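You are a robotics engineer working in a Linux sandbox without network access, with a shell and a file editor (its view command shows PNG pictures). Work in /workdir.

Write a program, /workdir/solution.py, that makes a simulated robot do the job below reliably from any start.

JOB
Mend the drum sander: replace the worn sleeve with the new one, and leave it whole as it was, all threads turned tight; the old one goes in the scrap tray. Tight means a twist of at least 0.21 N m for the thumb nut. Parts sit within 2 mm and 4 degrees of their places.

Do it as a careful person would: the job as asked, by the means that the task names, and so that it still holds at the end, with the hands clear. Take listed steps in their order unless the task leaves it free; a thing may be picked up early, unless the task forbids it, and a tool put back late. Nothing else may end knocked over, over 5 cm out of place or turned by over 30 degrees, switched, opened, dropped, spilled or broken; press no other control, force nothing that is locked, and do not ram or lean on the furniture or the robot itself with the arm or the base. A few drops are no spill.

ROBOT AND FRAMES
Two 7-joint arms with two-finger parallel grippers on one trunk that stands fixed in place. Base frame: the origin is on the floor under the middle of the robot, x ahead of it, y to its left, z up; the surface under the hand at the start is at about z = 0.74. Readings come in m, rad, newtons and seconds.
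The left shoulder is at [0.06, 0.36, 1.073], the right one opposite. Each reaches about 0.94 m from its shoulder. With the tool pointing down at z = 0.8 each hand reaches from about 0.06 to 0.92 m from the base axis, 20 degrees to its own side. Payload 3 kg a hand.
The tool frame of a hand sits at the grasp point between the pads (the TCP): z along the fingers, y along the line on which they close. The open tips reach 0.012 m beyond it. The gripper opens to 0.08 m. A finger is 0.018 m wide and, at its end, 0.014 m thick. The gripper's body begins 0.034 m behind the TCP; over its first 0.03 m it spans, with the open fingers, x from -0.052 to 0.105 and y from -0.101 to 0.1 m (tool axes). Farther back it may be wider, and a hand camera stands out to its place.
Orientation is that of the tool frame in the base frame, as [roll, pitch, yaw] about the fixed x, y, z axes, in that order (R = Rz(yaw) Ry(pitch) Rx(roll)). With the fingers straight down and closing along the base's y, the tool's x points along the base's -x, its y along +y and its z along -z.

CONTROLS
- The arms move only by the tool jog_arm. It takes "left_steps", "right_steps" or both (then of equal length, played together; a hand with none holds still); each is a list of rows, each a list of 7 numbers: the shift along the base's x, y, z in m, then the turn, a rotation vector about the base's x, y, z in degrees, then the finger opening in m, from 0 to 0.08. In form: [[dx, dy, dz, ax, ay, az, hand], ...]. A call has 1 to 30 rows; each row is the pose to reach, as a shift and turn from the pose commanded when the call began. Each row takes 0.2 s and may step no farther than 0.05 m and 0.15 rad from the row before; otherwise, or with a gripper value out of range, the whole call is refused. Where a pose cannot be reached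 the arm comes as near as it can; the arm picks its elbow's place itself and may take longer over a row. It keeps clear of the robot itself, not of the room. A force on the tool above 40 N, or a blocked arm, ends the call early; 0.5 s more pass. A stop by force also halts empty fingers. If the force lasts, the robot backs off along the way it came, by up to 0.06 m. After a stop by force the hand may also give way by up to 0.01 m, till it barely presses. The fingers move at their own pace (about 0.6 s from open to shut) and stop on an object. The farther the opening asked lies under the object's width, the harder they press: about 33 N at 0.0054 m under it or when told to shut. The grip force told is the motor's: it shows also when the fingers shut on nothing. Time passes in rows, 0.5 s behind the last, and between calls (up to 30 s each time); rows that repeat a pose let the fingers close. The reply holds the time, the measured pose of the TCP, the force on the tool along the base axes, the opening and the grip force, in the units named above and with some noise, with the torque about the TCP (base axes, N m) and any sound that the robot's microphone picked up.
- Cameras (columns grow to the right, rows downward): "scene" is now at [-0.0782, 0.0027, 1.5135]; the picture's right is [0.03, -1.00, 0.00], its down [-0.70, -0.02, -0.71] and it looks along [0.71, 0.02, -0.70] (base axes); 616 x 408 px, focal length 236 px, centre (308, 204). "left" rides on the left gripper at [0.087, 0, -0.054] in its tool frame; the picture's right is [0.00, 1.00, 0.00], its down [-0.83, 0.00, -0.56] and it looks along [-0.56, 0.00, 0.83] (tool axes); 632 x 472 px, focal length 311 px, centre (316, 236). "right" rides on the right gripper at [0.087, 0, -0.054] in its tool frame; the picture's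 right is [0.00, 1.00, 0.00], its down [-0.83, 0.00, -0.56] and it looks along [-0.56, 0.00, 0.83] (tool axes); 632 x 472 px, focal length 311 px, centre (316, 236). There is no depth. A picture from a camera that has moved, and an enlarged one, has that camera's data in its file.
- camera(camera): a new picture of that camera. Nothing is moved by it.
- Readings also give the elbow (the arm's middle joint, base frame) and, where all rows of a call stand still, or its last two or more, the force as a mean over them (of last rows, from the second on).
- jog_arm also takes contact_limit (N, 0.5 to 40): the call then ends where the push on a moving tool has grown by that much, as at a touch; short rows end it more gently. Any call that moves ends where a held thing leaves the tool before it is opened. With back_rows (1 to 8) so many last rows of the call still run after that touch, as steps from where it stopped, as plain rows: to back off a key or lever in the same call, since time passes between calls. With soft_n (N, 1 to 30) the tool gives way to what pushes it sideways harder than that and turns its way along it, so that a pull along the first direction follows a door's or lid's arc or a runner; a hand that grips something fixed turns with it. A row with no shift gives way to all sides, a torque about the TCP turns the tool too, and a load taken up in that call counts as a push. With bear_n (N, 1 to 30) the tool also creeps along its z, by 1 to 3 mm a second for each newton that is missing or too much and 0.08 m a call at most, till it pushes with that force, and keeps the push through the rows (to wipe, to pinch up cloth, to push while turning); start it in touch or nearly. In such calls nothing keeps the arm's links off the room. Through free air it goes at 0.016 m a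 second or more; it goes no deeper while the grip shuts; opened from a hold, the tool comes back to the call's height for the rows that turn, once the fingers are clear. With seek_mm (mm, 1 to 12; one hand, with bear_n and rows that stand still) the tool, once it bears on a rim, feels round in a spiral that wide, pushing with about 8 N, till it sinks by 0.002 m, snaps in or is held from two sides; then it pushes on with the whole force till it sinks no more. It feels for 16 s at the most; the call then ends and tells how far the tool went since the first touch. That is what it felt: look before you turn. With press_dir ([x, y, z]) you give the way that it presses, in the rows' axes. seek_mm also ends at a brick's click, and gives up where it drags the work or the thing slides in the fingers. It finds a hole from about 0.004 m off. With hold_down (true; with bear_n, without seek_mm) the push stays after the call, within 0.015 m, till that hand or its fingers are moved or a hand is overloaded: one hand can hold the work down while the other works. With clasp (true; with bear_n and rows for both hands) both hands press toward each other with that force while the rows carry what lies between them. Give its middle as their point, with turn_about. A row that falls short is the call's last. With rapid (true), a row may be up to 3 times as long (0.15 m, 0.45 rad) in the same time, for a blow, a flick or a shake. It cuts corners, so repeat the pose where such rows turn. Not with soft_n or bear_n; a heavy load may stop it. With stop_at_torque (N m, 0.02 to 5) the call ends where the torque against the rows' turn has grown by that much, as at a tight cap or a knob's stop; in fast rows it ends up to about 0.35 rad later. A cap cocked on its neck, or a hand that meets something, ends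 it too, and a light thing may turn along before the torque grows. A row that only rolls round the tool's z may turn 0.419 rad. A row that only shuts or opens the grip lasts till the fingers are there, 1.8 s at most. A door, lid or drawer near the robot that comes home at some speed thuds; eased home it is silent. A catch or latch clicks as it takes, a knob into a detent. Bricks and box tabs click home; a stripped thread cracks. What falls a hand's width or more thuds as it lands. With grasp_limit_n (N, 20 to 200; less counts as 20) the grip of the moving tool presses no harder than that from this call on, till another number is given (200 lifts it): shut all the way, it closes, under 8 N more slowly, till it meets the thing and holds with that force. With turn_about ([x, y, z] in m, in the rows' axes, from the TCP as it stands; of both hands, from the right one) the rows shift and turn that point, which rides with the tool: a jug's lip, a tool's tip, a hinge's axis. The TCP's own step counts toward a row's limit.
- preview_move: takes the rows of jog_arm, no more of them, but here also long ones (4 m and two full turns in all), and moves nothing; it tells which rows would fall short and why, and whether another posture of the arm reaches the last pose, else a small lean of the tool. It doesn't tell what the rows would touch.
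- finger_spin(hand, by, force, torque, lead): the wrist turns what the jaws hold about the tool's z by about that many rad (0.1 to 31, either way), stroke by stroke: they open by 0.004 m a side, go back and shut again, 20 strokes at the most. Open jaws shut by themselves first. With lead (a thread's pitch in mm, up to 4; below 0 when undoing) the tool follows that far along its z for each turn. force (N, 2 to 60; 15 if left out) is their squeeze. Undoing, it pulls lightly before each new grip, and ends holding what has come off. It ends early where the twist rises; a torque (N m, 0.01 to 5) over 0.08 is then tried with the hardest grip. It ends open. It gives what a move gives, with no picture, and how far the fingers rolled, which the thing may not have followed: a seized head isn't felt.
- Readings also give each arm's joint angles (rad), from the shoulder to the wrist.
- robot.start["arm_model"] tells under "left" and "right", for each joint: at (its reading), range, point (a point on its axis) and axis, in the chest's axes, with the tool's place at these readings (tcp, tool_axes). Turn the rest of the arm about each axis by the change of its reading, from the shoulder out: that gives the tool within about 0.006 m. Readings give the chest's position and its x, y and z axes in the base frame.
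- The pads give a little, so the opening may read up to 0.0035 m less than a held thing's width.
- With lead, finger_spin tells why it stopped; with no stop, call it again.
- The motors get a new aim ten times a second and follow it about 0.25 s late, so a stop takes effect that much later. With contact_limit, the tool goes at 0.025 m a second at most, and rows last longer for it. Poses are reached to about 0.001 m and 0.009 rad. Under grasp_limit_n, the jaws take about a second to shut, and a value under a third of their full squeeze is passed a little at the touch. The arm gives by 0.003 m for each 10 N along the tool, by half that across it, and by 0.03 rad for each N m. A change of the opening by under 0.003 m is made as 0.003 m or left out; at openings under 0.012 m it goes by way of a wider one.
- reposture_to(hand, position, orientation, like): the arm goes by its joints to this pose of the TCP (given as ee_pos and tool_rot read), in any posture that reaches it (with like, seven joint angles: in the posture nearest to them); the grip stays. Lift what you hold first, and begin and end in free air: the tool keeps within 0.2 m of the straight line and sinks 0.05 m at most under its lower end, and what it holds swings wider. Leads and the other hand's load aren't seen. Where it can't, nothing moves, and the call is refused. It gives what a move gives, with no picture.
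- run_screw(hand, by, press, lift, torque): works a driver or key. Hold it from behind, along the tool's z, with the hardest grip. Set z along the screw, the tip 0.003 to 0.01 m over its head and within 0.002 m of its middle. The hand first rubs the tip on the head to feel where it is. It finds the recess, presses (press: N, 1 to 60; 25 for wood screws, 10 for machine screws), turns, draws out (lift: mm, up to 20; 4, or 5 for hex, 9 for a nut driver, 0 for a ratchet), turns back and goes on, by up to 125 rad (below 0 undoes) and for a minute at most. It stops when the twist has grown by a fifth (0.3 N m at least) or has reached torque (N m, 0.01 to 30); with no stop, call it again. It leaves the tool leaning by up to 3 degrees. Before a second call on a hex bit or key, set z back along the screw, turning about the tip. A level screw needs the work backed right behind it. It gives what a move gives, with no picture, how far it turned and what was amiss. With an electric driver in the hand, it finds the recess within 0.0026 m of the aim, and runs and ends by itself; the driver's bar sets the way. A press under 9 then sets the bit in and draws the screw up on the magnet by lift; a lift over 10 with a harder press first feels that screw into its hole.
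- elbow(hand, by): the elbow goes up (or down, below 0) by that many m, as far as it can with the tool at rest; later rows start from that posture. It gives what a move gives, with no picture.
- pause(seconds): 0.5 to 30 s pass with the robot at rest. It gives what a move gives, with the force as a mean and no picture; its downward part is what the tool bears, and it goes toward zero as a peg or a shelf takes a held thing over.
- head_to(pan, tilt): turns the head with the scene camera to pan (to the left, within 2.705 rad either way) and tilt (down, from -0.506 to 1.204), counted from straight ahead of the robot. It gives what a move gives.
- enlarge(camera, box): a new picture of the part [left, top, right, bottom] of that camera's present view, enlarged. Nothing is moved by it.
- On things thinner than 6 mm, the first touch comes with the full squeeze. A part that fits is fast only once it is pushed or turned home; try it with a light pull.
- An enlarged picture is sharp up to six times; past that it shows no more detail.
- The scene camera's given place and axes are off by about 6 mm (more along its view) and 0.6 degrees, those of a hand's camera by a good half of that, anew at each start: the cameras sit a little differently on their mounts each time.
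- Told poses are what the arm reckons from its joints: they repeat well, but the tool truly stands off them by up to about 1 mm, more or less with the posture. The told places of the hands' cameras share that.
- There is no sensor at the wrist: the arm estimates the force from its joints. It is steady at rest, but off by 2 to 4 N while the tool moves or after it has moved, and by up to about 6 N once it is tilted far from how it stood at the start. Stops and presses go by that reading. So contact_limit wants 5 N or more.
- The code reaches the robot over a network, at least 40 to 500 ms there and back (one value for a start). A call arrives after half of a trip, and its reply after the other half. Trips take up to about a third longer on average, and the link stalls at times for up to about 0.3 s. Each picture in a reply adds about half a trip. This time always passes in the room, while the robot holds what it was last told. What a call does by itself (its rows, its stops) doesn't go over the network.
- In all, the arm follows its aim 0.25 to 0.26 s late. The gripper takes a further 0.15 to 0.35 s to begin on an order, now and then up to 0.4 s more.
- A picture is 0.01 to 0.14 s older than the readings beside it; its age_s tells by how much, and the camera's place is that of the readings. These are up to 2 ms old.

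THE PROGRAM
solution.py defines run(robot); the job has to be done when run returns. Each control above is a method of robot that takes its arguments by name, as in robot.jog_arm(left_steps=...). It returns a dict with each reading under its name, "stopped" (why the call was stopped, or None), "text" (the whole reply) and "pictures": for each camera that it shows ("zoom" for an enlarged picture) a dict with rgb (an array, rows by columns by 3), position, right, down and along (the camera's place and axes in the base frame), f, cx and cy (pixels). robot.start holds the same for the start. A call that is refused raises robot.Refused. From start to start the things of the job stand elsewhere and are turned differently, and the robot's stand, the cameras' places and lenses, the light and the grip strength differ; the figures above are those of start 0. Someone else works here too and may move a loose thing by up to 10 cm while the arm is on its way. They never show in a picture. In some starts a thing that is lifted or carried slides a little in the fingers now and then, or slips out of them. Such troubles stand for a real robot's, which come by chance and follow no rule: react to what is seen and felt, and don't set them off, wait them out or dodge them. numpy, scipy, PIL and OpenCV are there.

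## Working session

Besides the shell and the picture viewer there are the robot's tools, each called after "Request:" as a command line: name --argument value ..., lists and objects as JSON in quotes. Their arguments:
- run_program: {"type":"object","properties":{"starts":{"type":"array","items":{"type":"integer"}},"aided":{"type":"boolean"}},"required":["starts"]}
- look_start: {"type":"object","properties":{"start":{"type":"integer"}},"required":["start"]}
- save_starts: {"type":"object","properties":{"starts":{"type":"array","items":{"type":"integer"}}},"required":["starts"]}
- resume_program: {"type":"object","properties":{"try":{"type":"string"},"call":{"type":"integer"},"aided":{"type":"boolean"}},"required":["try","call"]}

Start 0 reads:
clock: 0.0
left_ee_pos: [0.5823, 0.2853, 1.1089]
left_tool_rot: [3.141, 0.0, -3.14]
left_wrist_force: [0.0, 0.1, 0.1]
left_moment: [0.0, 0.0, -0.01]
left_finger_gap: 0.0799
left_grip_force: 0.0
left_joint angles: [0.089, -0.086, 0.052, 2.07, 0.005, 1.157, 0.14]
left_elbow: [0.1139, 0.3511, 1.395]
right_ee_pos: [0.6146, -0.3349, 1.0967]
right_tool_rot: [3.14, 0.0, 3.138]
right_wrist_force: [0.0, 0.1, 0.2]
right_moment: [-0.01, -0.01, 0.0]
right_finger_gap: 0.0799
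right_grip_force: 0.0
right_joint angles: [0.042, 0.003, 0.002, 1.998, 0.002, 1.141, 0.049]
right_elbow: [0.144, -0.3561, 1.3889]
chest position: [-0.0, -0.0, 1.073]
chest axes: [[1.0, 0.0004, 0.0], [-0.0004, 1.0, 0.0], [0.0, 0.0, 1.0]]
head pan, tilt: [0.031, 0.778]
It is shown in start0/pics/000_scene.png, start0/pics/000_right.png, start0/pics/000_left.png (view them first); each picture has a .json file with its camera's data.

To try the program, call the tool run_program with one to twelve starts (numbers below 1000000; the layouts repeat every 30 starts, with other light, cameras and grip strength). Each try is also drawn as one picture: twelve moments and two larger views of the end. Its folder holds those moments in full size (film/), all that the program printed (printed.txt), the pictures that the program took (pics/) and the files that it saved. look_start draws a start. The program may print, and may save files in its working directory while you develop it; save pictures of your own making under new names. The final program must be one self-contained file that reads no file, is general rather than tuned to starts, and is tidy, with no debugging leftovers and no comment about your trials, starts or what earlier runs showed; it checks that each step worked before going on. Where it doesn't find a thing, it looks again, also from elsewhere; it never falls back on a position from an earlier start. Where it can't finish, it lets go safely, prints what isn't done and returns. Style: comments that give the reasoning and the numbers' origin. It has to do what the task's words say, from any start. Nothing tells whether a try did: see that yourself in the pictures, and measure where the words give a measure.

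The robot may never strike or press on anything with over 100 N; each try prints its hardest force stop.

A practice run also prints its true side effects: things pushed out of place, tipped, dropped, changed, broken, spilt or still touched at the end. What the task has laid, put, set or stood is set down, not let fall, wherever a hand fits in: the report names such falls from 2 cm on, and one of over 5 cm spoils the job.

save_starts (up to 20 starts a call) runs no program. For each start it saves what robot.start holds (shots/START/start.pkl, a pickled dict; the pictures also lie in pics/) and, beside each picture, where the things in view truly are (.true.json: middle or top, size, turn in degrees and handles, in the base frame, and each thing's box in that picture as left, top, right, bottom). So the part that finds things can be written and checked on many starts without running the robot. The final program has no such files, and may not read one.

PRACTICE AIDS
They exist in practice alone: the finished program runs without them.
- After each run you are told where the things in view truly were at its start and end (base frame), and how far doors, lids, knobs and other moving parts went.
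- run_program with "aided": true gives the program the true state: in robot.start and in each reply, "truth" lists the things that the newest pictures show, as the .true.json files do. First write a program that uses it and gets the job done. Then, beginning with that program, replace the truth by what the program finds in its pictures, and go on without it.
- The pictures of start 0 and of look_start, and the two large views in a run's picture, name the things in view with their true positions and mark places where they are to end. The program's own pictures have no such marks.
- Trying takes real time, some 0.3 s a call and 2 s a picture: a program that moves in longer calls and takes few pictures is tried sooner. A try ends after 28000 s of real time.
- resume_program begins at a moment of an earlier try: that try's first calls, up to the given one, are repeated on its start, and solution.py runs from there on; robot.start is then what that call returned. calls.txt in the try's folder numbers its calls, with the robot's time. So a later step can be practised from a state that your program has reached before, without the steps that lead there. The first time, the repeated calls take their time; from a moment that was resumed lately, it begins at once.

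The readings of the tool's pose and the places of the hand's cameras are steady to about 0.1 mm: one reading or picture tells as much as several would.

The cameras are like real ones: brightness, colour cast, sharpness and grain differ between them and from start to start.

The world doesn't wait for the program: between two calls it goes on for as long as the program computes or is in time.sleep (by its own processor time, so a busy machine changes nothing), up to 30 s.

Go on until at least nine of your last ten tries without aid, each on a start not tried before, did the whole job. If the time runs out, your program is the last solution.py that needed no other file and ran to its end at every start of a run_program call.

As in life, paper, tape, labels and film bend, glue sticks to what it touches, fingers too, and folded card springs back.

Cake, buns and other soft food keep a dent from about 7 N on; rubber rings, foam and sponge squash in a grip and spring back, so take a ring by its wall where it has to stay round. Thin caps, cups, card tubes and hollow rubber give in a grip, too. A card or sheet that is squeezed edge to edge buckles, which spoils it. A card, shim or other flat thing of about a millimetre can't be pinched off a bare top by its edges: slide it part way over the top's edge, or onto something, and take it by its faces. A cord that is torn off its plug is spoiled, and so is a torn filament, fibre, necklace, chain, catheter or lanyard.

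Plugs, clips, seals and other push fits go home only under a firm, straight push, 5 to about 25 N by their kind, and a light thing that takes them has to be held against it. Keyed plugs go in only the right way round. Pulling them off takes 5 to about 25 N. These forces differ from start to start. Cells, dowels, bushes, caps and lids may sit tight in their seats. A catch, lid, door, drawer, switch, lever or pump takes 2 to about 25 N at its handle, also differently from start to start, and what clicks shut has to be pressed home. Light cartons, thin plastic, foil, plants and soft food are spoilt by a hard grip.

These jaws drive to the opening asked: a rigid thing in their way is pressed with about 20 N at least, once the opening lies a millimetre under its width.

```bash
cd /workdir; ls -laR . | head -50; cat start0/pics/*.json
```

```text
.:
total 16
drwxr-xr-x  4 agent agent 4096 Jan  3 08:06 .
drwxr-xr-x 22 root  root  4096 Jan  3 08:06 ..
drwxr-xr-x  2 agent agent 4096 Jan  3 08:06 pics
drwxr-xr-x  3 agent agent 4096 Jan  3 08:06 start0

./pics:
total 8
drwxr-xr-x 2 agent agent 4096 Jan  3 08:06 .
drwxr-xr-x 4 agent agent 4096 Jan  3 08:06 ..

./start0:
total 12
drwxr-xr-x 3 agent agent 4096 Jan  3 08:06 .
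drwxr-xr-x 4 agent agent 4096 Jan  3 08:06 ..
drwxr-xr-x 2 agent agent 4096 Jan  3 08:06 pics

./start0/pics:
total 1160
drwxr-xr-x 2 agent agent   4096 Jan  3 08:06 .
drwxr-xr-x 3 agent agent   4096 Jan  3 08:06 ..
-rw-r--r-- 1 agent agent    195 Jan  1  1970 000_left.json
-rw-r--r-- 1 agent agent 366399 Jan  1  1970 000_left.png
-rw-r--r-- 1 agent agent    197 Jan  1  1970 000_right.json
-rw-r--r-- 1 agent agent 361065 Jan  1  1970 000_right.png
-rw-r--r-- 1 agent agent    199 Jan  1  1970 000_scene.json
-rw-r--r-- 1 agent agent 433051 Jan  1  1970 000_scene.png
{"position": [0.4964, 0.2853, 1.163], "right": [-0.0003, 1.0, 0.0006], "down": [0.8273, -0.0001, 0.5617], "along": [0.5617, 0.0006, -0.8273], "f": 311.2, "cx": 316.0, "cy": 236.0, "age_s": 0.038}{"position": [0.5259, -0.3348, 1.1497], "right": [0.0049, 1.0, 0.0024], "down": [0.8274, -0.0054, 0.5616], "along": [0.5616, -0.0007, -0.8274], "f": 311.2, "cx": 316.0, "cy": 236.0, "age_s": 0.035}{"position": [-0.0782, 0.0027, 1.5135], "right": [0.0314, -0.9995, 0.0], "down": [-0.7022, -0.0221, -0.7116], "along": [0.7113, 0.0224, -0.7025], "f": 235.6, "cx": 308.0, "cy": 204.0, "age_s": 0.026}
```

View /workdir/start0/pics/000_scene.png

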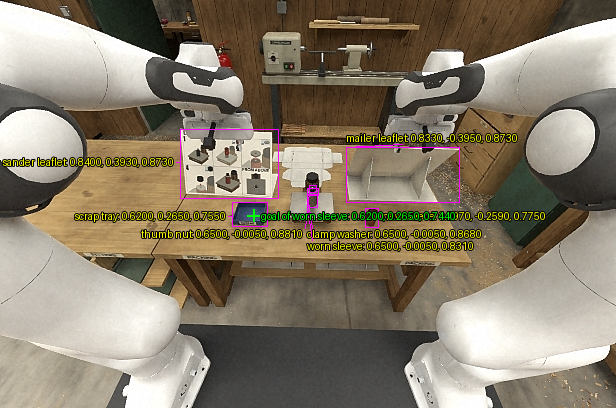

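View /workdir/start0/pics/000_right.png

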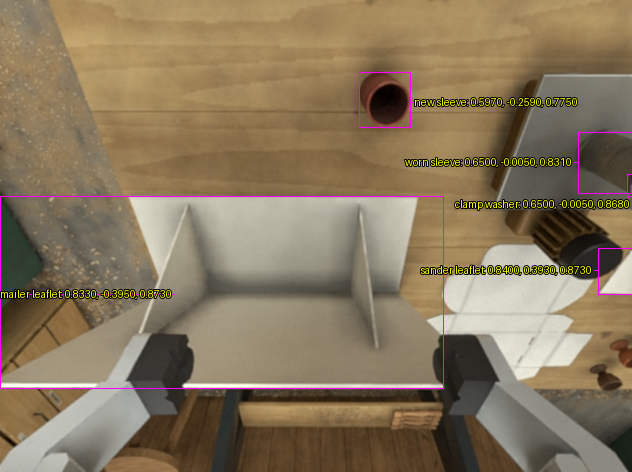

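View /workdir/start0/pics/000_left.png

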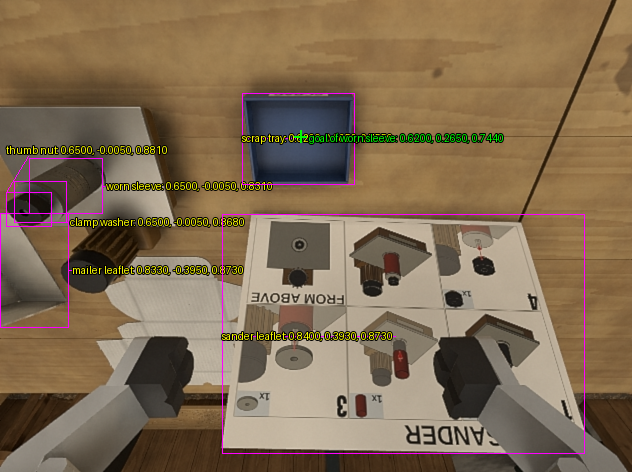

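Request:
save_starts --starts '[0,1,2,3,4,5,6,7,8,9,10,11,12,13,14,15,16,17,18,19]'

```text
shots/0: start.pkl, pics/000_scene.true.json, pics/000_right.true.json, pics/000_left.true.json
shots/1: start.pkl, pics/000_scene.true.json, pics/000_right.true.json, pics/000_left.true.json
shots/2: start.pkl, pics/000_scene.true.json, pics/000_right.true.json, pics/000_left.true.json
shots/3: start.pkl, pics/000_scene.true.json, pics/000_right.true.json, pics/000_left.true.json
shots/4: start.pkl, pics/000_scene.true.json, pics/000_right.true.json, pics/000_left.true.json
shots/5: start.pkl, pics/000_scene.true.json, pics/000_right.true.json, pics/000_left.true.json
shots/6: start.pkl, pics/000_scene.true.json, pics/000_right.true.json, pics/000_left.true.json
shots/7: start.pkl, pics/000_scene.true.json, pics/000_right.true.json, pics/000_left.true.json
shots/8: start.pkl, pics/000_scene.true.json, pics/000_right.true.json, pics/000_left.true.json
shots/9: start.pkl, pics/000_scene.true.json, pics/000_right.true.json, pics/000_left.true.json
shots/10: start.pkl, pics/000_scene.true.json, pics/000_right.true.json, pics/000_left.true.json
shots/11: start.pkl, pics/000_scene.true.json, pics/000_right.true.json, pics/000_left.true.json
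shots/12: start.pkl, pics/000_scene.true.json, pics/000_right.true.json, pics/000_left.true.json
shots/13: start.pkl, pics/000_scene.true.json, pics/000_right.true.json, pics/000_left.true.json
shots/14: start.pkl, pics/000_scene.true.json, pics/000_right.true.json, pics/000_left.true.json
shots/15: start.pkl, pics/000_scene.true.json, pics/000_right.true.json, pics/000_left.true.json
shots/16: start.pkl, pics/000_scene.true.json, pics/000_right.true.json, pics/000_left.true.json
shots/17: start.pkl, pics/000_scene.true.json, pics/000_right.true.json, pics/000_left.true.json
shots/18: start.pkl, pics/000_scene.true.json, pics/000_right.true.json, pics/000_left.true.json
shots/19: start.pkl, pics/000_scene.true.json, pics/000_right.true.json, pics/000_left.true.json
```

Request:
look_start --start 1

```text
clock: 0.0
left_ee_pos: [0.5142, 0.18, 1.1433]
left_tool_rot: [3.142, 0.0, -3.142]
left_wrist_force: [0.0, -0.1, 0.0]
left_moment: [0.01, 0.0, 0.0]
left_finger_gap: 0.0799
left_grip_force: 0.0
left_joint angles: [0.244, -0.223, 0.122, 2.129, 0.028, 1.236, 0.354]
left_elbow: [0.0669, 0.3478, 1.399]
right_ee_pos: [0.524, -0.221, 1.0514]
right_tool_rot: [-3.142, 0.0, -3.14]
right_wrist_force: [0.1, 0.0, 0.0]
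right_moment: [0.0, 0.0, 0.01]
right_finger_gap: 0.0799
right_grip_force: 0.1
right_joint angles: [0.192, -0.166, 0.096, 2.313, 0.019, 0.995, 0.276]
right_elbow: [0.0869, -0.347, 1.398]
chest position: [-0.0, -0.0001, 1.073]
chest axes: [[1.0, 0.0, 0.0], [0.0, 1.0, 0.0], [0.0, 0.0, 1.0]]
head pan, tilt: [-0.016, 0.813]
pictures: runs/002_start1/pics/000_scene.png, runs/002_start1/pics/000_right.png, runs/002_start1/pics/000_left.png
```

Request:
save_starts --starts '[20,21,22,23,24,25,26,27,28,29]'

```text
shots/20: start.pkl, pics/000_scene.true.json, pics/000_right.true.json, pics/000_left.true.json
shots/21: start.pkl, pics/000_scene.true.json, pics/000_right.true.json, pics/000_left.true.json
shots/22: start.pkl, pics/000_scene.true.json, pics/000_right.true.json, pics/000_left.true.json
shots/23: start.pkl, pics/000_scene.true.json, pics/000_right.true.json, pics/000_left.true.json
shots/24: start.pkl, pics/000_scene.true.json, pics/000_right.true.json, pics/000_left.true.json
shots/25: start.pkl, pics/000_scene.true.json, pics/000_right.true.json, pics/000_left.true.json
shots/26: start.pkl, pics/000_scene.true.json, pics/000_right.true.json, pics/000_left.true.json
shots/27: start.pkl, pics/000_scene.true.json, pics/000_right.true.json, pics/000_left.true.json
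shots/28: start.pkl, pics/000_scene.true.json, pics/000_right.true.json, pics/000_left.true.json
shots/29: start.pkl, pics/000_scene.true.json, pics/000_right.true.json, pics/000_left.true.json
```

```bash
cd /workdir; cat shots/0/pics/000_scene.true.json; echo; ls shots/0/pics; python -c "
import pickle
s=pickle.load(open('shots/0/start.pkl','rb'))
for k,v in s.items():
    if k!='pictures': print(k,v)
"; nproc; free -g; python -c "import cv2,scipy,numpy,sys;print(cv2.__version__,scipy.__version__,numpy.__version__,sys.version)"; pip list 2>/dev/null
```

```text
{"time_s": 0.0, "things": [{"name": "new sleeve", "centre": [0.597, -0.259, 0.775], "size": [0.044, 0.044, 0.07], "yaw": 171.0, "tilt": 0, "foot_top_z": [0.74, 0.81], "box": [365, 208, 378, 227]}, {"name": "clamp washer", "centre": [0.65, -0.005, 0.868], "size": [0.046, 0.046, 0.005], "yaw": -90.0, "tilt": 0, "foot_top_z": [0.866, 0.871], "box": [307, 188, 318, 195]}, {"name": "thumb nut", "centre": [0.65, -0.005, 0.881], "size": [0.032, 0.032, 0.02], "yaw": -90.0, "tilt": 0, "foot_top_z": [0.871, 0.891], "box": [309, 185, 316, 192]}, {"name": "worn sleeve", "centre": [0.65, -0.005, 0.831], "size": [0.044, 0.044, 0.07], "yaw": -90.0, "tilt": 0, "foot_top_z": [0.796, 0.866], "box": [307, 194, 317, 207]}, {"name": "scrap tray", "top": [0.62, 0.265, 0.744], "size": [0.118, 0.098], "yaw": -90.0}, {"name": "mailer leaflet", "centre": [0.833, -0.395, 0.873], "size": [0.42, 0.193, 0.265], "yaw": 90.0, "tilt": 0, "foot_top_z": [0.74, 1.005], "box": [346, 147, 459, 202]}, {"name": "scrap tray", "centre": [0.62, 0.265, 0.755], "size": [0.13, 0.11, 0.03], "yaw": -90.0, "tilt": 0, "foot_top_z": [0.74, 0.77], "box": [232, 202, 267, 226]}, {"name": "sander leaflet", "centre": [0.84, 0.393, 0.873], "size": [0.42, 0.193, 0.265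], "yaw": -92.0, "tilt": 0, "foot_top_z": [0.74, 1.005], "box": [180, 129, 278, 198]}]}
000_left.json
000_left.png
000_left.true.json
000_right.json
000_right.png
000_right.true.json
000_scene.json
000_scene.png
000_scene.true.json
stopped None
text clock: 0.0
left_ee_pos: [0.5823, 0.2853, 1.1089]
left_tool_rot: [3.141, 0.0, -3.14]
left_wrist_force: [0.0, 0.1, 0.1]
left_moment: [0.0, 0.0, -0.01]
left_finger_gap: 0.0799
left_grip_force: 0.0
left_joint angles: [0.089, -0.086, 0.052, 2.07, 0.005, 1.157, 0.14]
left_elbow: [0.1139, 0.3511, 1.395]
right_ee_pos: [0.6146, -0.3349, 1.0967]
right_tool_rot: [3.14, 0.0, 3.138]
right_wrist_force: [0.0, 0.1, 0.2]
right_moment: [-0.01, -0.01, 0.0]
right_finger_gap: 0.0799
right_grip_force: 0.0
right_joint angles: [0.042, 0.003, 0.002, 1.998, 0.002, 1.141, 0.049]
right_elbow: [0.144, -0.3561, 1.3889]
chest position: [-0.0, -0.0, 1.073]
chest axes: [[1.0, 0.0004, 0.0], [-0.0004, 1.0, 0.0], [0.0, 0.0, 1.0]]
head pan, tilt: [0.031, 0.778]
clock 0.0
left_ee_pos [0.5823, 0.2853, 1.1089]
left_tool_rot [3.141, 0.0, -3.14]
left_wrist_force [0.0, 0.1, 0.1]
left_moment [0.0, 0.0, -0.01]
left_finger_gap 0.0799
left_grip_force 0.0
left_joint angles [0.089, -0.086, 0.052, 2.07, 0.005, 1.157, 0.14]
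left_elbow [0.1139, 0.3511, 1.395]
right_ee_pos [0.6146, -0.3349, 1.0967]
right_tool_rot [3.14, 0.0, 3.138]
right_wrist_force [0.0, 0.1, 0.2]
right_moment [-0.01, -0.01, 0.0]
right_finger_gap 0.0799
right_grip_force 0.0
right_joint angles [0.042, 0.003, 0.002, 1.998, 0.002, 1.141, 0.049]
right_elbow [0.144, -0.3561, 1.3889]
chest position [-0.0, -0.0, 1.073]
chest axes [[1.0, 0.0004, 0.0], [-0.0004, 1.0, 0.0], [0.0, 0.0, 1.0]]
head pan, tilt [0.031, 0.778]
arm_model {'left': {'at': [0.08884, -0.08587, 0.05184, 2.07048, 0.00454, 1.15698, 0.1391], 'range': [[-2.86234, 2.86234], [-1.72788, 1.72788], [-2.86234, 2.86234], [0.10472, 3.03687], [-2.86234, 2.86234], [-0.57596, 3.12414], [-3.64774, 2.07694]], 'point': [[0.06, 0.36, 0.0], [0.06, 0.36, 0.0], [0.033, 0.3624, 0.3148], [0.1144, 0.3509, 0.3219], [0.4954, 0.2973, 0.243], [0.4954, 0.2973, 0.243], [0.5825, 0.2852, 0.136]], 'axis': [[0.0, 0.0, -1.0], [0.0887, 0.9961, 0.0], [0.0854, -0.0076, -0.9963], [0.14, 0.9901, 0.0044], [-0.9068, 0.1264, 0.4022], [0.1382, 0.9904, 0.0003], [0.0001, -0.0003, 1.0]], 'slides': [False, False, False, False, False, False, False], 'tcp': [0.5825, 0.2852, 0.036], 'tool_axes': [[-1.0, -0.0005, 0.0001], [-0.0005, 1.0, 0.0003], [-0.0001, 0.0003, -1.0]]}, 'right': {'at': [0.04241, 0.00314, 0.00209, 1.99788, 0.00227, 1.14092, 0.04817], 'range': [[-2.86234, 2.86234], [-1.72788, 1.72788], [-2.86234, 2.86234], [0.10472, 3.03687], [-2.86234, 2.86234], [-0.57596, 3.12414], [-3.64774, 2.07694]], 'point': [[0.06, -0.36, 0.0], [0.06, -0.36, 0.0], [0.061, -0.36, 0.316], [0.1434, -0.3563, 0.3157], [0.5264, -0.3392, 0.2306], [0.5264, -0.3392, 0.2306], [0.6143, -0.3351, 0.1236]], 'axis': [[0.0, 0.0, 1.0], [-0.0424, 0.9991, 0.0], [0.0031, 0.0001, 1.0], [-0.0446, 0.999, 0.0], [0.908, 0.0405, -0.417], [-0.0437, 0.999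, 0.002], [-0.0004, 0.002, -1.0]], 'slides': [False, False, False, False, False, False, False], 'tcp': [0.6143, -0.3349, 0.0236], 'tool_axes': [[-1.0, 0.0044, 0.0004], [0.0044, 1.0, 0.002], [-0.0004, 0.002, -1.0]]}}
2
               total        used        free      shared  buff/cache   available
Mem:               3           0           3           0           0           3
Swap:              0           0           0
4.12.0 1.16.1 2.3.5 3.13.15 (main, Aug  5 2026, 12:25:43) [GCC 15.3.0]
```

```bash
cd /workdir; python -c "
import json,pickle
for i in range(30):
    d={}
    for c in ['scene','left','right']:
        for t in json.load(open(f'shots/{i}/pics/000_{c}.true.json'))['things']:
            if 'centre' in t: d[t['name']]=t
    s=pickle.load(open(f'shots/{i}/start.pkl','rb'))
    print(i,s['left_ee_pos'],s['right_ee_pos'],s['chest position'],s['head pan, tilt'],s['pictures']['scene']['f'],s['pictures']['left']['f'])
    for k in sorted(d): print('    ',k,d[k]['centre'],d[k]['size'],d[k]['yaw'],d[k]['tilt'],d[k]['foot_top_z'])
"
python -c "
from PIL import Image
for g in range(3):
    W=Image.new('RGB',(616*3,408*4))
    for j in range(10):
        im=Image.open(f'shots/{g*10+j}/pics/000_scene.png').crop((154,90,462,294)).resize((616,408),Image.LANCZOS)
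        W.paste(im,((j%3)*616,(j//3)*408))
    W.save(f'pics/sheet{g}.png')
"
```

```text
0 [0.5823, 0.2853, 1.1089] [0.6146, -0.3349, 1.0967] [-0.0, -0.0, 1.073] [0.031, 0.778] 235.6 311.2
     clamp washer [0.65, -0.005, 0.868] [0.046, 0.046, 0.005] -90.0 0 [0.866, 0.871]
     mailer leaflet [0.833, -0.395, 0.873] [0.42, 0.193, 0.265] 90.0 0 [0.74, 1.005]
     new sleeve [0.597, -0.259, 0.775] [0.044, 0.044, 0.07] 171.0 0 [0.74, 0.81]
     sander leaflet [0.84, 0.393, 0.873] [0.42, 0.193, 0.265] -92.0 0 [0.74, 1.005]
     scrap tray [0.62, 0.265, 0.755] [0.13, 0.11, 0.03] -90.0 0 [0.74, 0.77]
     thumb nut [0.65, -0.005, 0.881] [0.032, 0.032, 0.02] -90.0 0 [0.871, 0.891]
     worn sleeve [0.65, -0.005, 0.831] [0.044, 0.044, 0.07] -90.0 0 [0.796, 0.866]
1 [0.5142, 0.18, 1.1433] [0.524, -0.221, 1.0514] [-0.0, -0.0001, 1.073] [-0.016, 0.813] 238.0 311.2
     clamp washer [0.65, -0.005, 0.868] [0.046, 0.046, 0.005] -90.0 0 [0.866, 0.871]
     drum sander [0.677, -0.005, 0.813] [0.19, 0.214, 0.147] -90.0 0 [0.74, 0.887]
     mailer leaflet [0.833, -0.395, 0.873] [0.42, 0.193, 0.265] 90.0 0 [0.74, 1.005]
     new sleeve [0.505, -0.29, 0.775] [0.044, 0.044, 0.07] -58.0 0 [0.74, 0.81]
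     scrap tray [0.62, 0.265, 0.755] [0.13, 0.11, 0.03] -90.0 0 [0.74, 0.77]
     thumb nut [0.65, -0.005, 0.881] [0.032, 0.032, 0.02] -90.0 0 [0.871, 0.891]
     worn sleeve [0.65, -0.005, 0.831] [0.044, 0.044, 0.07] -90.0 0 [0.796, 0.866]
2 [0.5318, 0.284, 1.0946] [0.6201, -0.1863, 1.1156] [-0.0, 0.0001, 1.0731] [0.152, 0.82] 308.1 311.2
     clamp washer [0.7, 0.045, 0.868] [0.046, 0.046, 0.005] -90.0 0 [0.866, 0.871]
     drum sander [0.727, 0.045, 0.813] [0.19, 0.214, 0.147] -90.0 0 [0.74, 0.887]
     mailer leaflet [0.883, -0.345, 0.873] [0.42, 0.193, 0.265] 90.0 0 [0.74, 1.005]
     new sleeve [0.569, -0.201, 0.775] [0.044, 0.044, 0.07] -37.0 0 [0.74, 0.81]
     scrap tray [0.67, 0.315, 0.755] [0.13, 0.11, 0.03] -90.0 0 [0.74, 0.77]
     thumb nut [0.7, 0.045, 0.881] [0.032, 0.032, 0.02] -90.0 0 [0.871, 0.891]
     worn sleeve [0.7, 0.045, 0.831] [0.044, 0.044, 0.07] -90.0 0 [0.796, 0.866]
3 [0.583, 0.1916, 1.146] [0.4837, -0.2011, 1.0609] [0.0001, -0.0001, 1.073] [-0.021, 0.749] 238.7 311.2
     clamp washer [0.7, -0.055, 0.868] [0.046, 0.046, 0.005] -90.0 0 [0.866, 0.871]
     drum sander [0.727, -0.055, 0.813] [0.19, 0.214, 0.147] -90.0 0 [0.74, 0.887]
     new sleeve [0.602, -0.228, 0.775] [0.044, 0.044, 0.07] -164.0 0 [0.74, 0.81]
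     scrap tray [0.67, 0.215, 0.755] [0.13, 0.11, 0.03] -90.0 0 [0.74, 0.77]
     thumb nut [0.7, -0.055, 0.881] [0.032, 0.032, 0.02] -90.0 0 [0.871, 0.891]
     worn sleeve [0.7, -0.055, 0.831] [0.044, 0.044, 0.07] -90.0 0 [0.796, 0.866]
4 [0.5219, 0.1998, 1.0908] [0.4981, -0.2249, 1.1381] [-0.0, 0.0001, 1.073] [-0.038, 0.778] 235.1 311.2
     clamp washer [0.7, -0.055, 0.868] [0.046, 0.046, 0.005] -90.0 0 [0.866, 0.871]
     new sleeve [0.592, -0.202, 0.775] [0.044, 0.044, 0.07] 72.0 0 [0.74, 0.81]
     scrap tray [0.67, 0.215, 0.755] [0.13, 0.11, 0.03] -90.0 0 [0.74, 0.77]
     thumb nut [0.7, -0.055, 0.881] [0.032, 0.032, 0.02] -90.0 0 [0.871, 0.891]
     worn sleeve [0.7, -0.055, 0.831] [0.044, 0.044, 0.07] -90.0 0 [0.796, 0.866]
5 [0.553, 0.2331, 1.1383] [0.6353, -0.276, 1.132] [0.0001, 0.0002, 1.073] [0.052, 0.813] 240.2 311.2
     clamp washer [0.65, 0.045, 0.868] [0.046, 0.046, 0.005] -90.0 0 [0.866, 0.871]
     drum sander [0.677, 0.045, 0.813] [0.19, 0.214, 0.147] -90.0 0 [0.74, 0.887]
     mailer leaflet [0.833, -0.345, 0.873] [0.42, 0.193, 0.265] 90.0 0 [0.74, 1.005]
     new sleeve [0.514, -0.158, 0.775] [0.044, 0.044, 0.07] -62.0 0 [0.74, 0.81]
     scrap tray [0.62, 0.315, 0.755] [0.13, 0.11, 0.03] -90.0 0 [0.74, 0.77]
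     thumb nut [0.65, 0.045, 0.881] [0.032, 0.032, 0.02] -90.0 0 [0.871, 0.891]
     worn sleeve [0.65, 0.045, 0.831] [0.044, 0.044, 0.07] -90.0 0 [0.796, 0.866]
6 [0.5147, 0.2379, 1.1125] [0.565, -0.2207, 1.1224] [0.0, 0.0001, 1.0729] [-0.108, 0.84] 245.7 311.2
     clamp washer [0.65, -0.055, 0.868] [0.046, 0.046, 0.005] -90.0 0 [0.866, 0.871]
     drum sander [0.677, -0.055, 0.813] [0.19, 0.214, 0.147] -90.0 0 [0.74, 0.887]
     new sleeve [0.488, -0.222, 0.775] [0.044, 0.044, 0.07] -91.0 0 [0.74, 0.81]
     sander leaflet [0.831, 0.339, 0.873] [0.42, 0.193, 0.265] -89.0 0 [0.74, 1.005]
     scrap tray [0.62, 0.215, 0.755] [0.13, 0.11, 0.03] -90.0 0 [0.74, 0.77]
     thumb nut [0.65, -0.055, 0.881] [0.032, 0.032, 0.02] -90.0 0 [0.871, 0.891]
     worn sleeve [0.65, -0.055, 0.831] [0.044, 0.044, 0.07] -90.0 0 [0.796, 0.866]
7 [0.5346, 0.0981, 1.1052] [0.507, -0.3087, 1.1111] [0.0001, 0.0002, 1.0731] [-0.171, 0.778] 293.9 311.2
     clamp washer [0.7, -0.105, 0.868] [0.046, 0.046, 0.005] -90.0 0 [0.866, 0.871]
     drum sander [0.727, -0.105, 0.813] [0.19, 0.214, 0.147] -90.0 0 [0.74, 0.887]
     new sleeve [0.574, -0.368, 0.775] [0.044, 0.044, 0.07] 0.0 0 [0.74, 0.81]
     scrap tray [0.67, 0.165, 0.755] [0.13, 0.11, 0.03] -90.0 0 [0.74, 0.77]
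     thumb nut [0.7, -0.105, 0.881] [0.032, 0.032, 0.02] -90.0 0 [0.871, 0.891]
     worn sleeve [0.7, -0.105, 0.831] [0.044, 0.044, 0.07] -90.0 0 [0.796, 0.866]
8 [0.5704, 0.1485, 1.1388] [0.5287, -0.2595, 1.064] [0.0001, 0.0001, 1.0729] [-0.082, 0.778] 273.8 311.2
     clamp washer [0.7, -0.055, 0.868] [0.046, 0.046, 0.005] -90.0 0 [0.866, 0.871]
     drum sander [0.727, -0.055, 0.813] [0.19, 0.214, 0.147] -90.0 0 [0.74, 0.887]
     new sleeve [0.627, -0.199, 0.775] [0.044, 0.044, 0.07] -141.0 0 [0.74, 0.81]
     scrap tray [0.67, 0.215, 0.755] [0.13, 0.11, 0.03] -90.0 0 [0.74, 0.77]
     thumb nut [0.7, -0.055, 0.881] [0.032, 0.032, 0.02] -90.0 0 [0.871, 0.891]
     worn sleeve [0.7, -0.055, 0.831] [0.044, 0.044, 0.07] -90.0 0 [0.796, 0.866]
9 [0.6282, 0.2577, 1.0975] [0.5766, -0.2017, 1.0918] [0.0, 0.0001, 1.0731] [-0.04, 0.784] 302.3 311.2
     clamp washer [0.7, -0.005, 0.868] [0.046, 0.046, 0.005] -90.0 0 [0.866, 0.871]
     drum sander [0.727, -0.005, 0.813] [0.19, 0.214, 0.147] -90.0 0 [0.74, 0.887]
     new sleeve [0.532, -0.209, 0.775] [0.044, 0.044, 0.07] -63.0 0 [0.74, 0.81]
     sander leaflet [0.854, 0.389, 0.873] [0.42, 0.193, 0.265] -93.0 0 [0.74, 1.005]
     scrap tray [0.67, 0.265, 0.755] [0.13, 0.11, 0.03] -90.0 0 [0.74, 0.77]
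     thumb nut [0.7, -0.005, 0.881] [0.032, 0.032, 0.02] -90.0 0 [0.871, 0.891]
     worn sleeve [0.7, -0.005, 0.831] [0.044, 0.044, 0.07] -90.0 0 [0.796, 0.866]
10 [0.5149, 0.1839, 1.0783] [0.6562, -0.2358, 1.1033] [0.0, 0.0, 1.073] [0.0, 0.766] 310.3 311.2
     clamp washer [0.7, -0.005, 0.868] [0.046, 0.046, 0.005] -90.0 0 [0.866, 0.871]
     drum sander [0.727, -0.005, 0.813] [0.19, 0.214, 0.147] -90.0 0 [0.74, 0.887]
     mailer leaflet [0.883, -0.395, 0.873] [0.42, 0.193, 0.265] 90.0 0 [0.74, 1.005]
     new sleeve [0.685, -0.17, 0.775] [0.044, 0.044, 0.07] 104.0 0 [0.74, 0.81]
     scrap tray [0.67, 0.265, 0.755] [0.13, 0.11, 0.03] -90.0 0 [0.74, 0.77]
     thumb nut [0.7, -0.005, 0.881] [0.032, 0.032, 0.02] -90.0 0 [0.871, 0.891]
     worn sleeve [0.7, -0.005, 0.831] [0.044, 0.044, 0.07] -90.0 0 [0.796, 0.866]
11 [0.4714, 0.2198, 1.1038] [0.5451, -0.3314, 1.1314] [-0.0, 0.0001, 1.0731] [0.031, 0.768] 264.5 311.2
     clamp washer [0.7, -0.055, 0.868] [0.046, 0.046, 0.005] -90.0 0 [0.866, 0.871]
     new sleeve [0.623, -0.246, 0.775] [0.044, 0.044, 0.07] 64.0 0 [0.74, 0.81]
     scrap tray [0.67, 0.215, 0.755] [0.13, 0.11, 0.03] -90.0 0 [0.74, 0.77]
     thumb nut [0.7, -0.055, 0.881] [0.032, 0.032, 0.02] -90.0 0 [0.871, 0.891]
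     worn sleeve [0.7, -0.055, 0.831] [0.044, 0.044, 0.07] -90.0 0 [0.796, 0.866]
12 [0.6212, 0.2829, 1.083] [0.6376, -0.242, 1.0895] [0.0002, 0.0, 1.0731] [0.159, 0.794] 261.9 311.2
     clamp washer [0.7, -0.005, 0.868] [0.046, 0.046, 0.005] -90.0 0 [0.866, 0.871]
     drum sander [0.727, -0.005, 0.813] [0.19, 0.214, 0.147] -90.0 0 [0.74, 0.887]
     mailer leaflet [0.883, -0.395, 0.873] [0.42, 0.193, 0.265] 90.0 0 [0.74, 1.005]
     new sleeve [0.56, -0.088, 0.775] [0.044, 0.044, 0.07] 134.0 0 [0.74, 0.81]
     sander leaflet [0.847, 0.395, 0.873] [0.42, 0.193, 0.265] -91.0 0 [0.74, 1.005]
     scrap tray [0.67, 0.265, 0.755] [0.13, 0.11, 0.03] -90.0 0 [0.74, 0.77]
     thumb nut [0.7, -0.005, 0.881] [0.032, 0.032, 0.02] -90.0 0 [0.871, 0.891]
     worn sleeve [0.7, -0.005, 0.831] [0.044, 0.044, 0.07] -90.0 0 [0.796, 0.866]
13 [0.4998, 0.2328, 1.1187] [0.5801, -0.2632, 1.096] [-0.0, 0.0, 1.073] [-0.016, 0.747] 267.6 311.2
     clamp washer [0.7, -0.055, 0.868] [0.046, 0.046, 0.005] -90.0 0 [0.866, 0.871]
     drum sander [0.727, -0.055, 0.813] [0.19, 0.214, 0.147] -90.0 0 [0.74, 0.887]
     new sleeve [0.641, -0.239, 0.775] [0.044, 0.044, 0.07] 168.0 0 [0.74, 0.81]
     scrap tray [0.67, 0.215, 0.755] [0.13, 0.11, 0.03] -90.0 0 [0.74, 0.77]
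     thumb nut [0.7, -0.055, 0.881] [0.032, 0.032, 0.02] -90.0 0 [0.871, 0.891]
     worn sleeve [0.7, -0.055, 0.831] [0.044, 0.044, 0.07] -90.0 0 [0.796, 0.866]
14 [0.6302, 0.2545, 1.0483] [0.5121, -0.3018, 1.0959] [0.0001, -0.0, 1.073] [0.04, 0.792] 297.2 311.2
     clamp washer [0.7, -0.055, 0.868] [0.046, 0.046, 0.005] -90.0 0 [0.866, 0.871]
     drum sander [0.727, -0.055, 0.813] [0.19, 0.214, 0.147] -90.0 0 [0.74, 0.887]
     new sleeve [0.568, -0.266, 0.775] [0.044, 0.044, 0.07] -27.0 0 [0.74, 0.81]
     sander leaflet [0.889, 0.326, 0.873] [0.42, 0.193, 0.265] -79.0 0 [0.74, 1.005]
     scrap tray [0.67, 0.215, 0.755] [0.13, 0.11, 0.03] -90.0 0 [0.74, 0.77]
     thumb nut [0.7, -0.055, 0.881] [0.032, 0.032, 0.02] -90.0 0 [0.871, 0.891]
     worn sleeve [0.7, -0.055, 0.831] [0.044, 0.044, 0.07] -90.0 0 [0.796, 0.866]
15 [0.4956, 0.2343, 1.1006] [0.597, -0.1978, 1.1496] [-0.0001, -0.0, 1.0731] [0.15, 0.85] 239.6 311.2
     clamp washer [0.65, -0.005, 0.868] [0.046, 0.046, 0.005] -90.0 0 [0.866, 0.871]
     drum sander [0.677, -0.005, 0.813] [0.19, 0.214, 0.147] -90.0 0 [0.74, 0.887]
     new sleeve [0.48, -0.157, 0.775] [0.044, 0.044, 0.07] -105.0 0 [0.74, 0.81]
     scrap tray [0.62, 0.265, 0.755] [0.13, 0.11, 0.03] -90.0 0 [0.74, 0.77]
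     thumb nut [0.65, -0.005, 0.881] [0.032, 0.032, 0.02] -90.0 0 [0.871, 0.891]
     worn sleeve [0.65, -0.005, 0.831] [0.044, 0.044, 0.07] -90.0 0 [0.796, 0.866]
16 [0.4936, 0.144, 1.0975] [0.4916, -0.2573, 1.1] [-0.0001, -0.0001, 1.0728] [0.01, 0.759] 250.7 311.2
     clamp washer [0.7, -0.055, 0.868] [0.046, 0.046, 0.005] -90.0 0 [0.866, 0.871]
     drum sander [0.727, -0.055, 0.813] [0.19, 0.214, 0.147] -90.0 0 [0.74, 0.887]
     new sleeve [0.629, -0.305, 0.775] [0.044, 0.044, 0.07] -34.0 0 [0.74, 0.81]
     scrap tray [0.67, 0.215, 0.755] [0.13, 0.11, 0.03] -90.0 0 [0.74, 0.77]
     thumb nut [0.7, -0.055, 0.881] [0.032, 0.032, 0.02] -90.0 0 [0.871, 0.891]
     worn sleeve [0.7, -0.055, 0.831] [0.044, 0.044, 0.07] -90.0 0 [0.796, 0.866]
17 [0.6058, 0.2056, 1.0809] [0.4821, -0.2114, 1.1283] [-0.0, 0.0, 1.0731] [-0.093, 0.771] 304.7 311.2
     clamp washer [0.7, -0.055, 0.868] [0.046, 0.046, 0.005] -90.0 0 [0.866, 0.871]
     drum sander [0.727, -0.055, 0.813] [0.19, 0.214, 0.147] -90.0 0 [0.74, 0.887]
     new sleeve [0.622, -0.312, 0.775] [0.044, 0.044, 0.07] 127.0 0 [0.74, 0.81]
     sander leaflet [0.915, 0.335, 0.873] [0.42, 0.193, 0.265] -95.0 0 [0.74, 1.005]
     scrap tray [0.67, 0.215, 0.755] [0.13, 0.11, 0.03] -90.0 0 [0.74, 0.77]
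     thumb nut [0.7, -0.055, 0.881] [0.032, 0.032, 0.02] -90.0 0 [0.871, 0.891]
     worn sleeve [0.7, -0.055, 0.831] [0.044, 0.044, 0.07] -90.0 0 [0.796, 0.866]
18 [0.6166, 0.278, 1.134] [0.5281, -0.1878, 1.1273] [-0.0002, 0.0002, 1.073] [0.218, 0.817] 285.2 311.2
     clamp washer [0.7, 0.045, 0.868] [0.046, 0.046, 0.005] -90.0 0 [0.866, 0.871]
     drum sander [0.727, 0.045, 0.813] [0.19, 0.214, 0.147] -90.0 0 [0.74, 0.887]
     new sleeve [0.527, -0.024, 0.775] [0.044, 0.044, 0.07] 73.0 0 [0.74, 0.81]
     scrap tray [0.67, 0.315, 0.755] [0.13, 0.11, 0.03] -90.0 0 [0.74, 0.77]
     thumb nut [0.7, 0.045, 0.881] [0.032, 0.032, 0.02] -90.0 0 [0.871, 0.891]
     worn sleeve [0.7, 0.045, 0.831] [0.044, 0.044, 0.07] -90.0 0 [0.796, 0.866]
19 [0.5985, 0.1488, 1.0626] [0.4966, -0.2657, 1.1348] [0.0, 0.0001, 1.073] [-0.075, 0.813] 252.3 311.2
     clamp washer [0.65, -0.055, 0.868] [0.046, 0.046, 0.005] -90.0 0 [0.866, 0.871]
     drum sander [0.677, -0.055, 0.813] [0.19, 0.214, 0.147] -90.0 0 [0.74, 0.887]
     new sleeve [0.673, -0.246, 0.775] [0.044, 0.044, 0.07] 110.0 0 [0.74, 0.81]
     sander leaflet [0.822, 0.341, 0.873] [0.42, 0.193, 0.265] -93.0 0 [0.74, 1.005]
     scrap tray [0.62, 0.215, 0.755] [0.13, 0.11, 0.03] -90.0 0 [0.74, 0.77]
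     thumb nut [0.65, -0.055, 0.881] [0.032, 0.032, 0.02] -90.0 0 [0.871, 0.891]Traceback (most recent call last):
  File "<string>", line 10, in <module>
    for k in sorted(d): print('    ',k,d[k]['centre'],d[k]['size'],d[k]['yaw'],d[k]['tilt'],d[k]['foot_top_z'])
                                                      ~~~~^^^^^^^^
KeyError: 'size'
```

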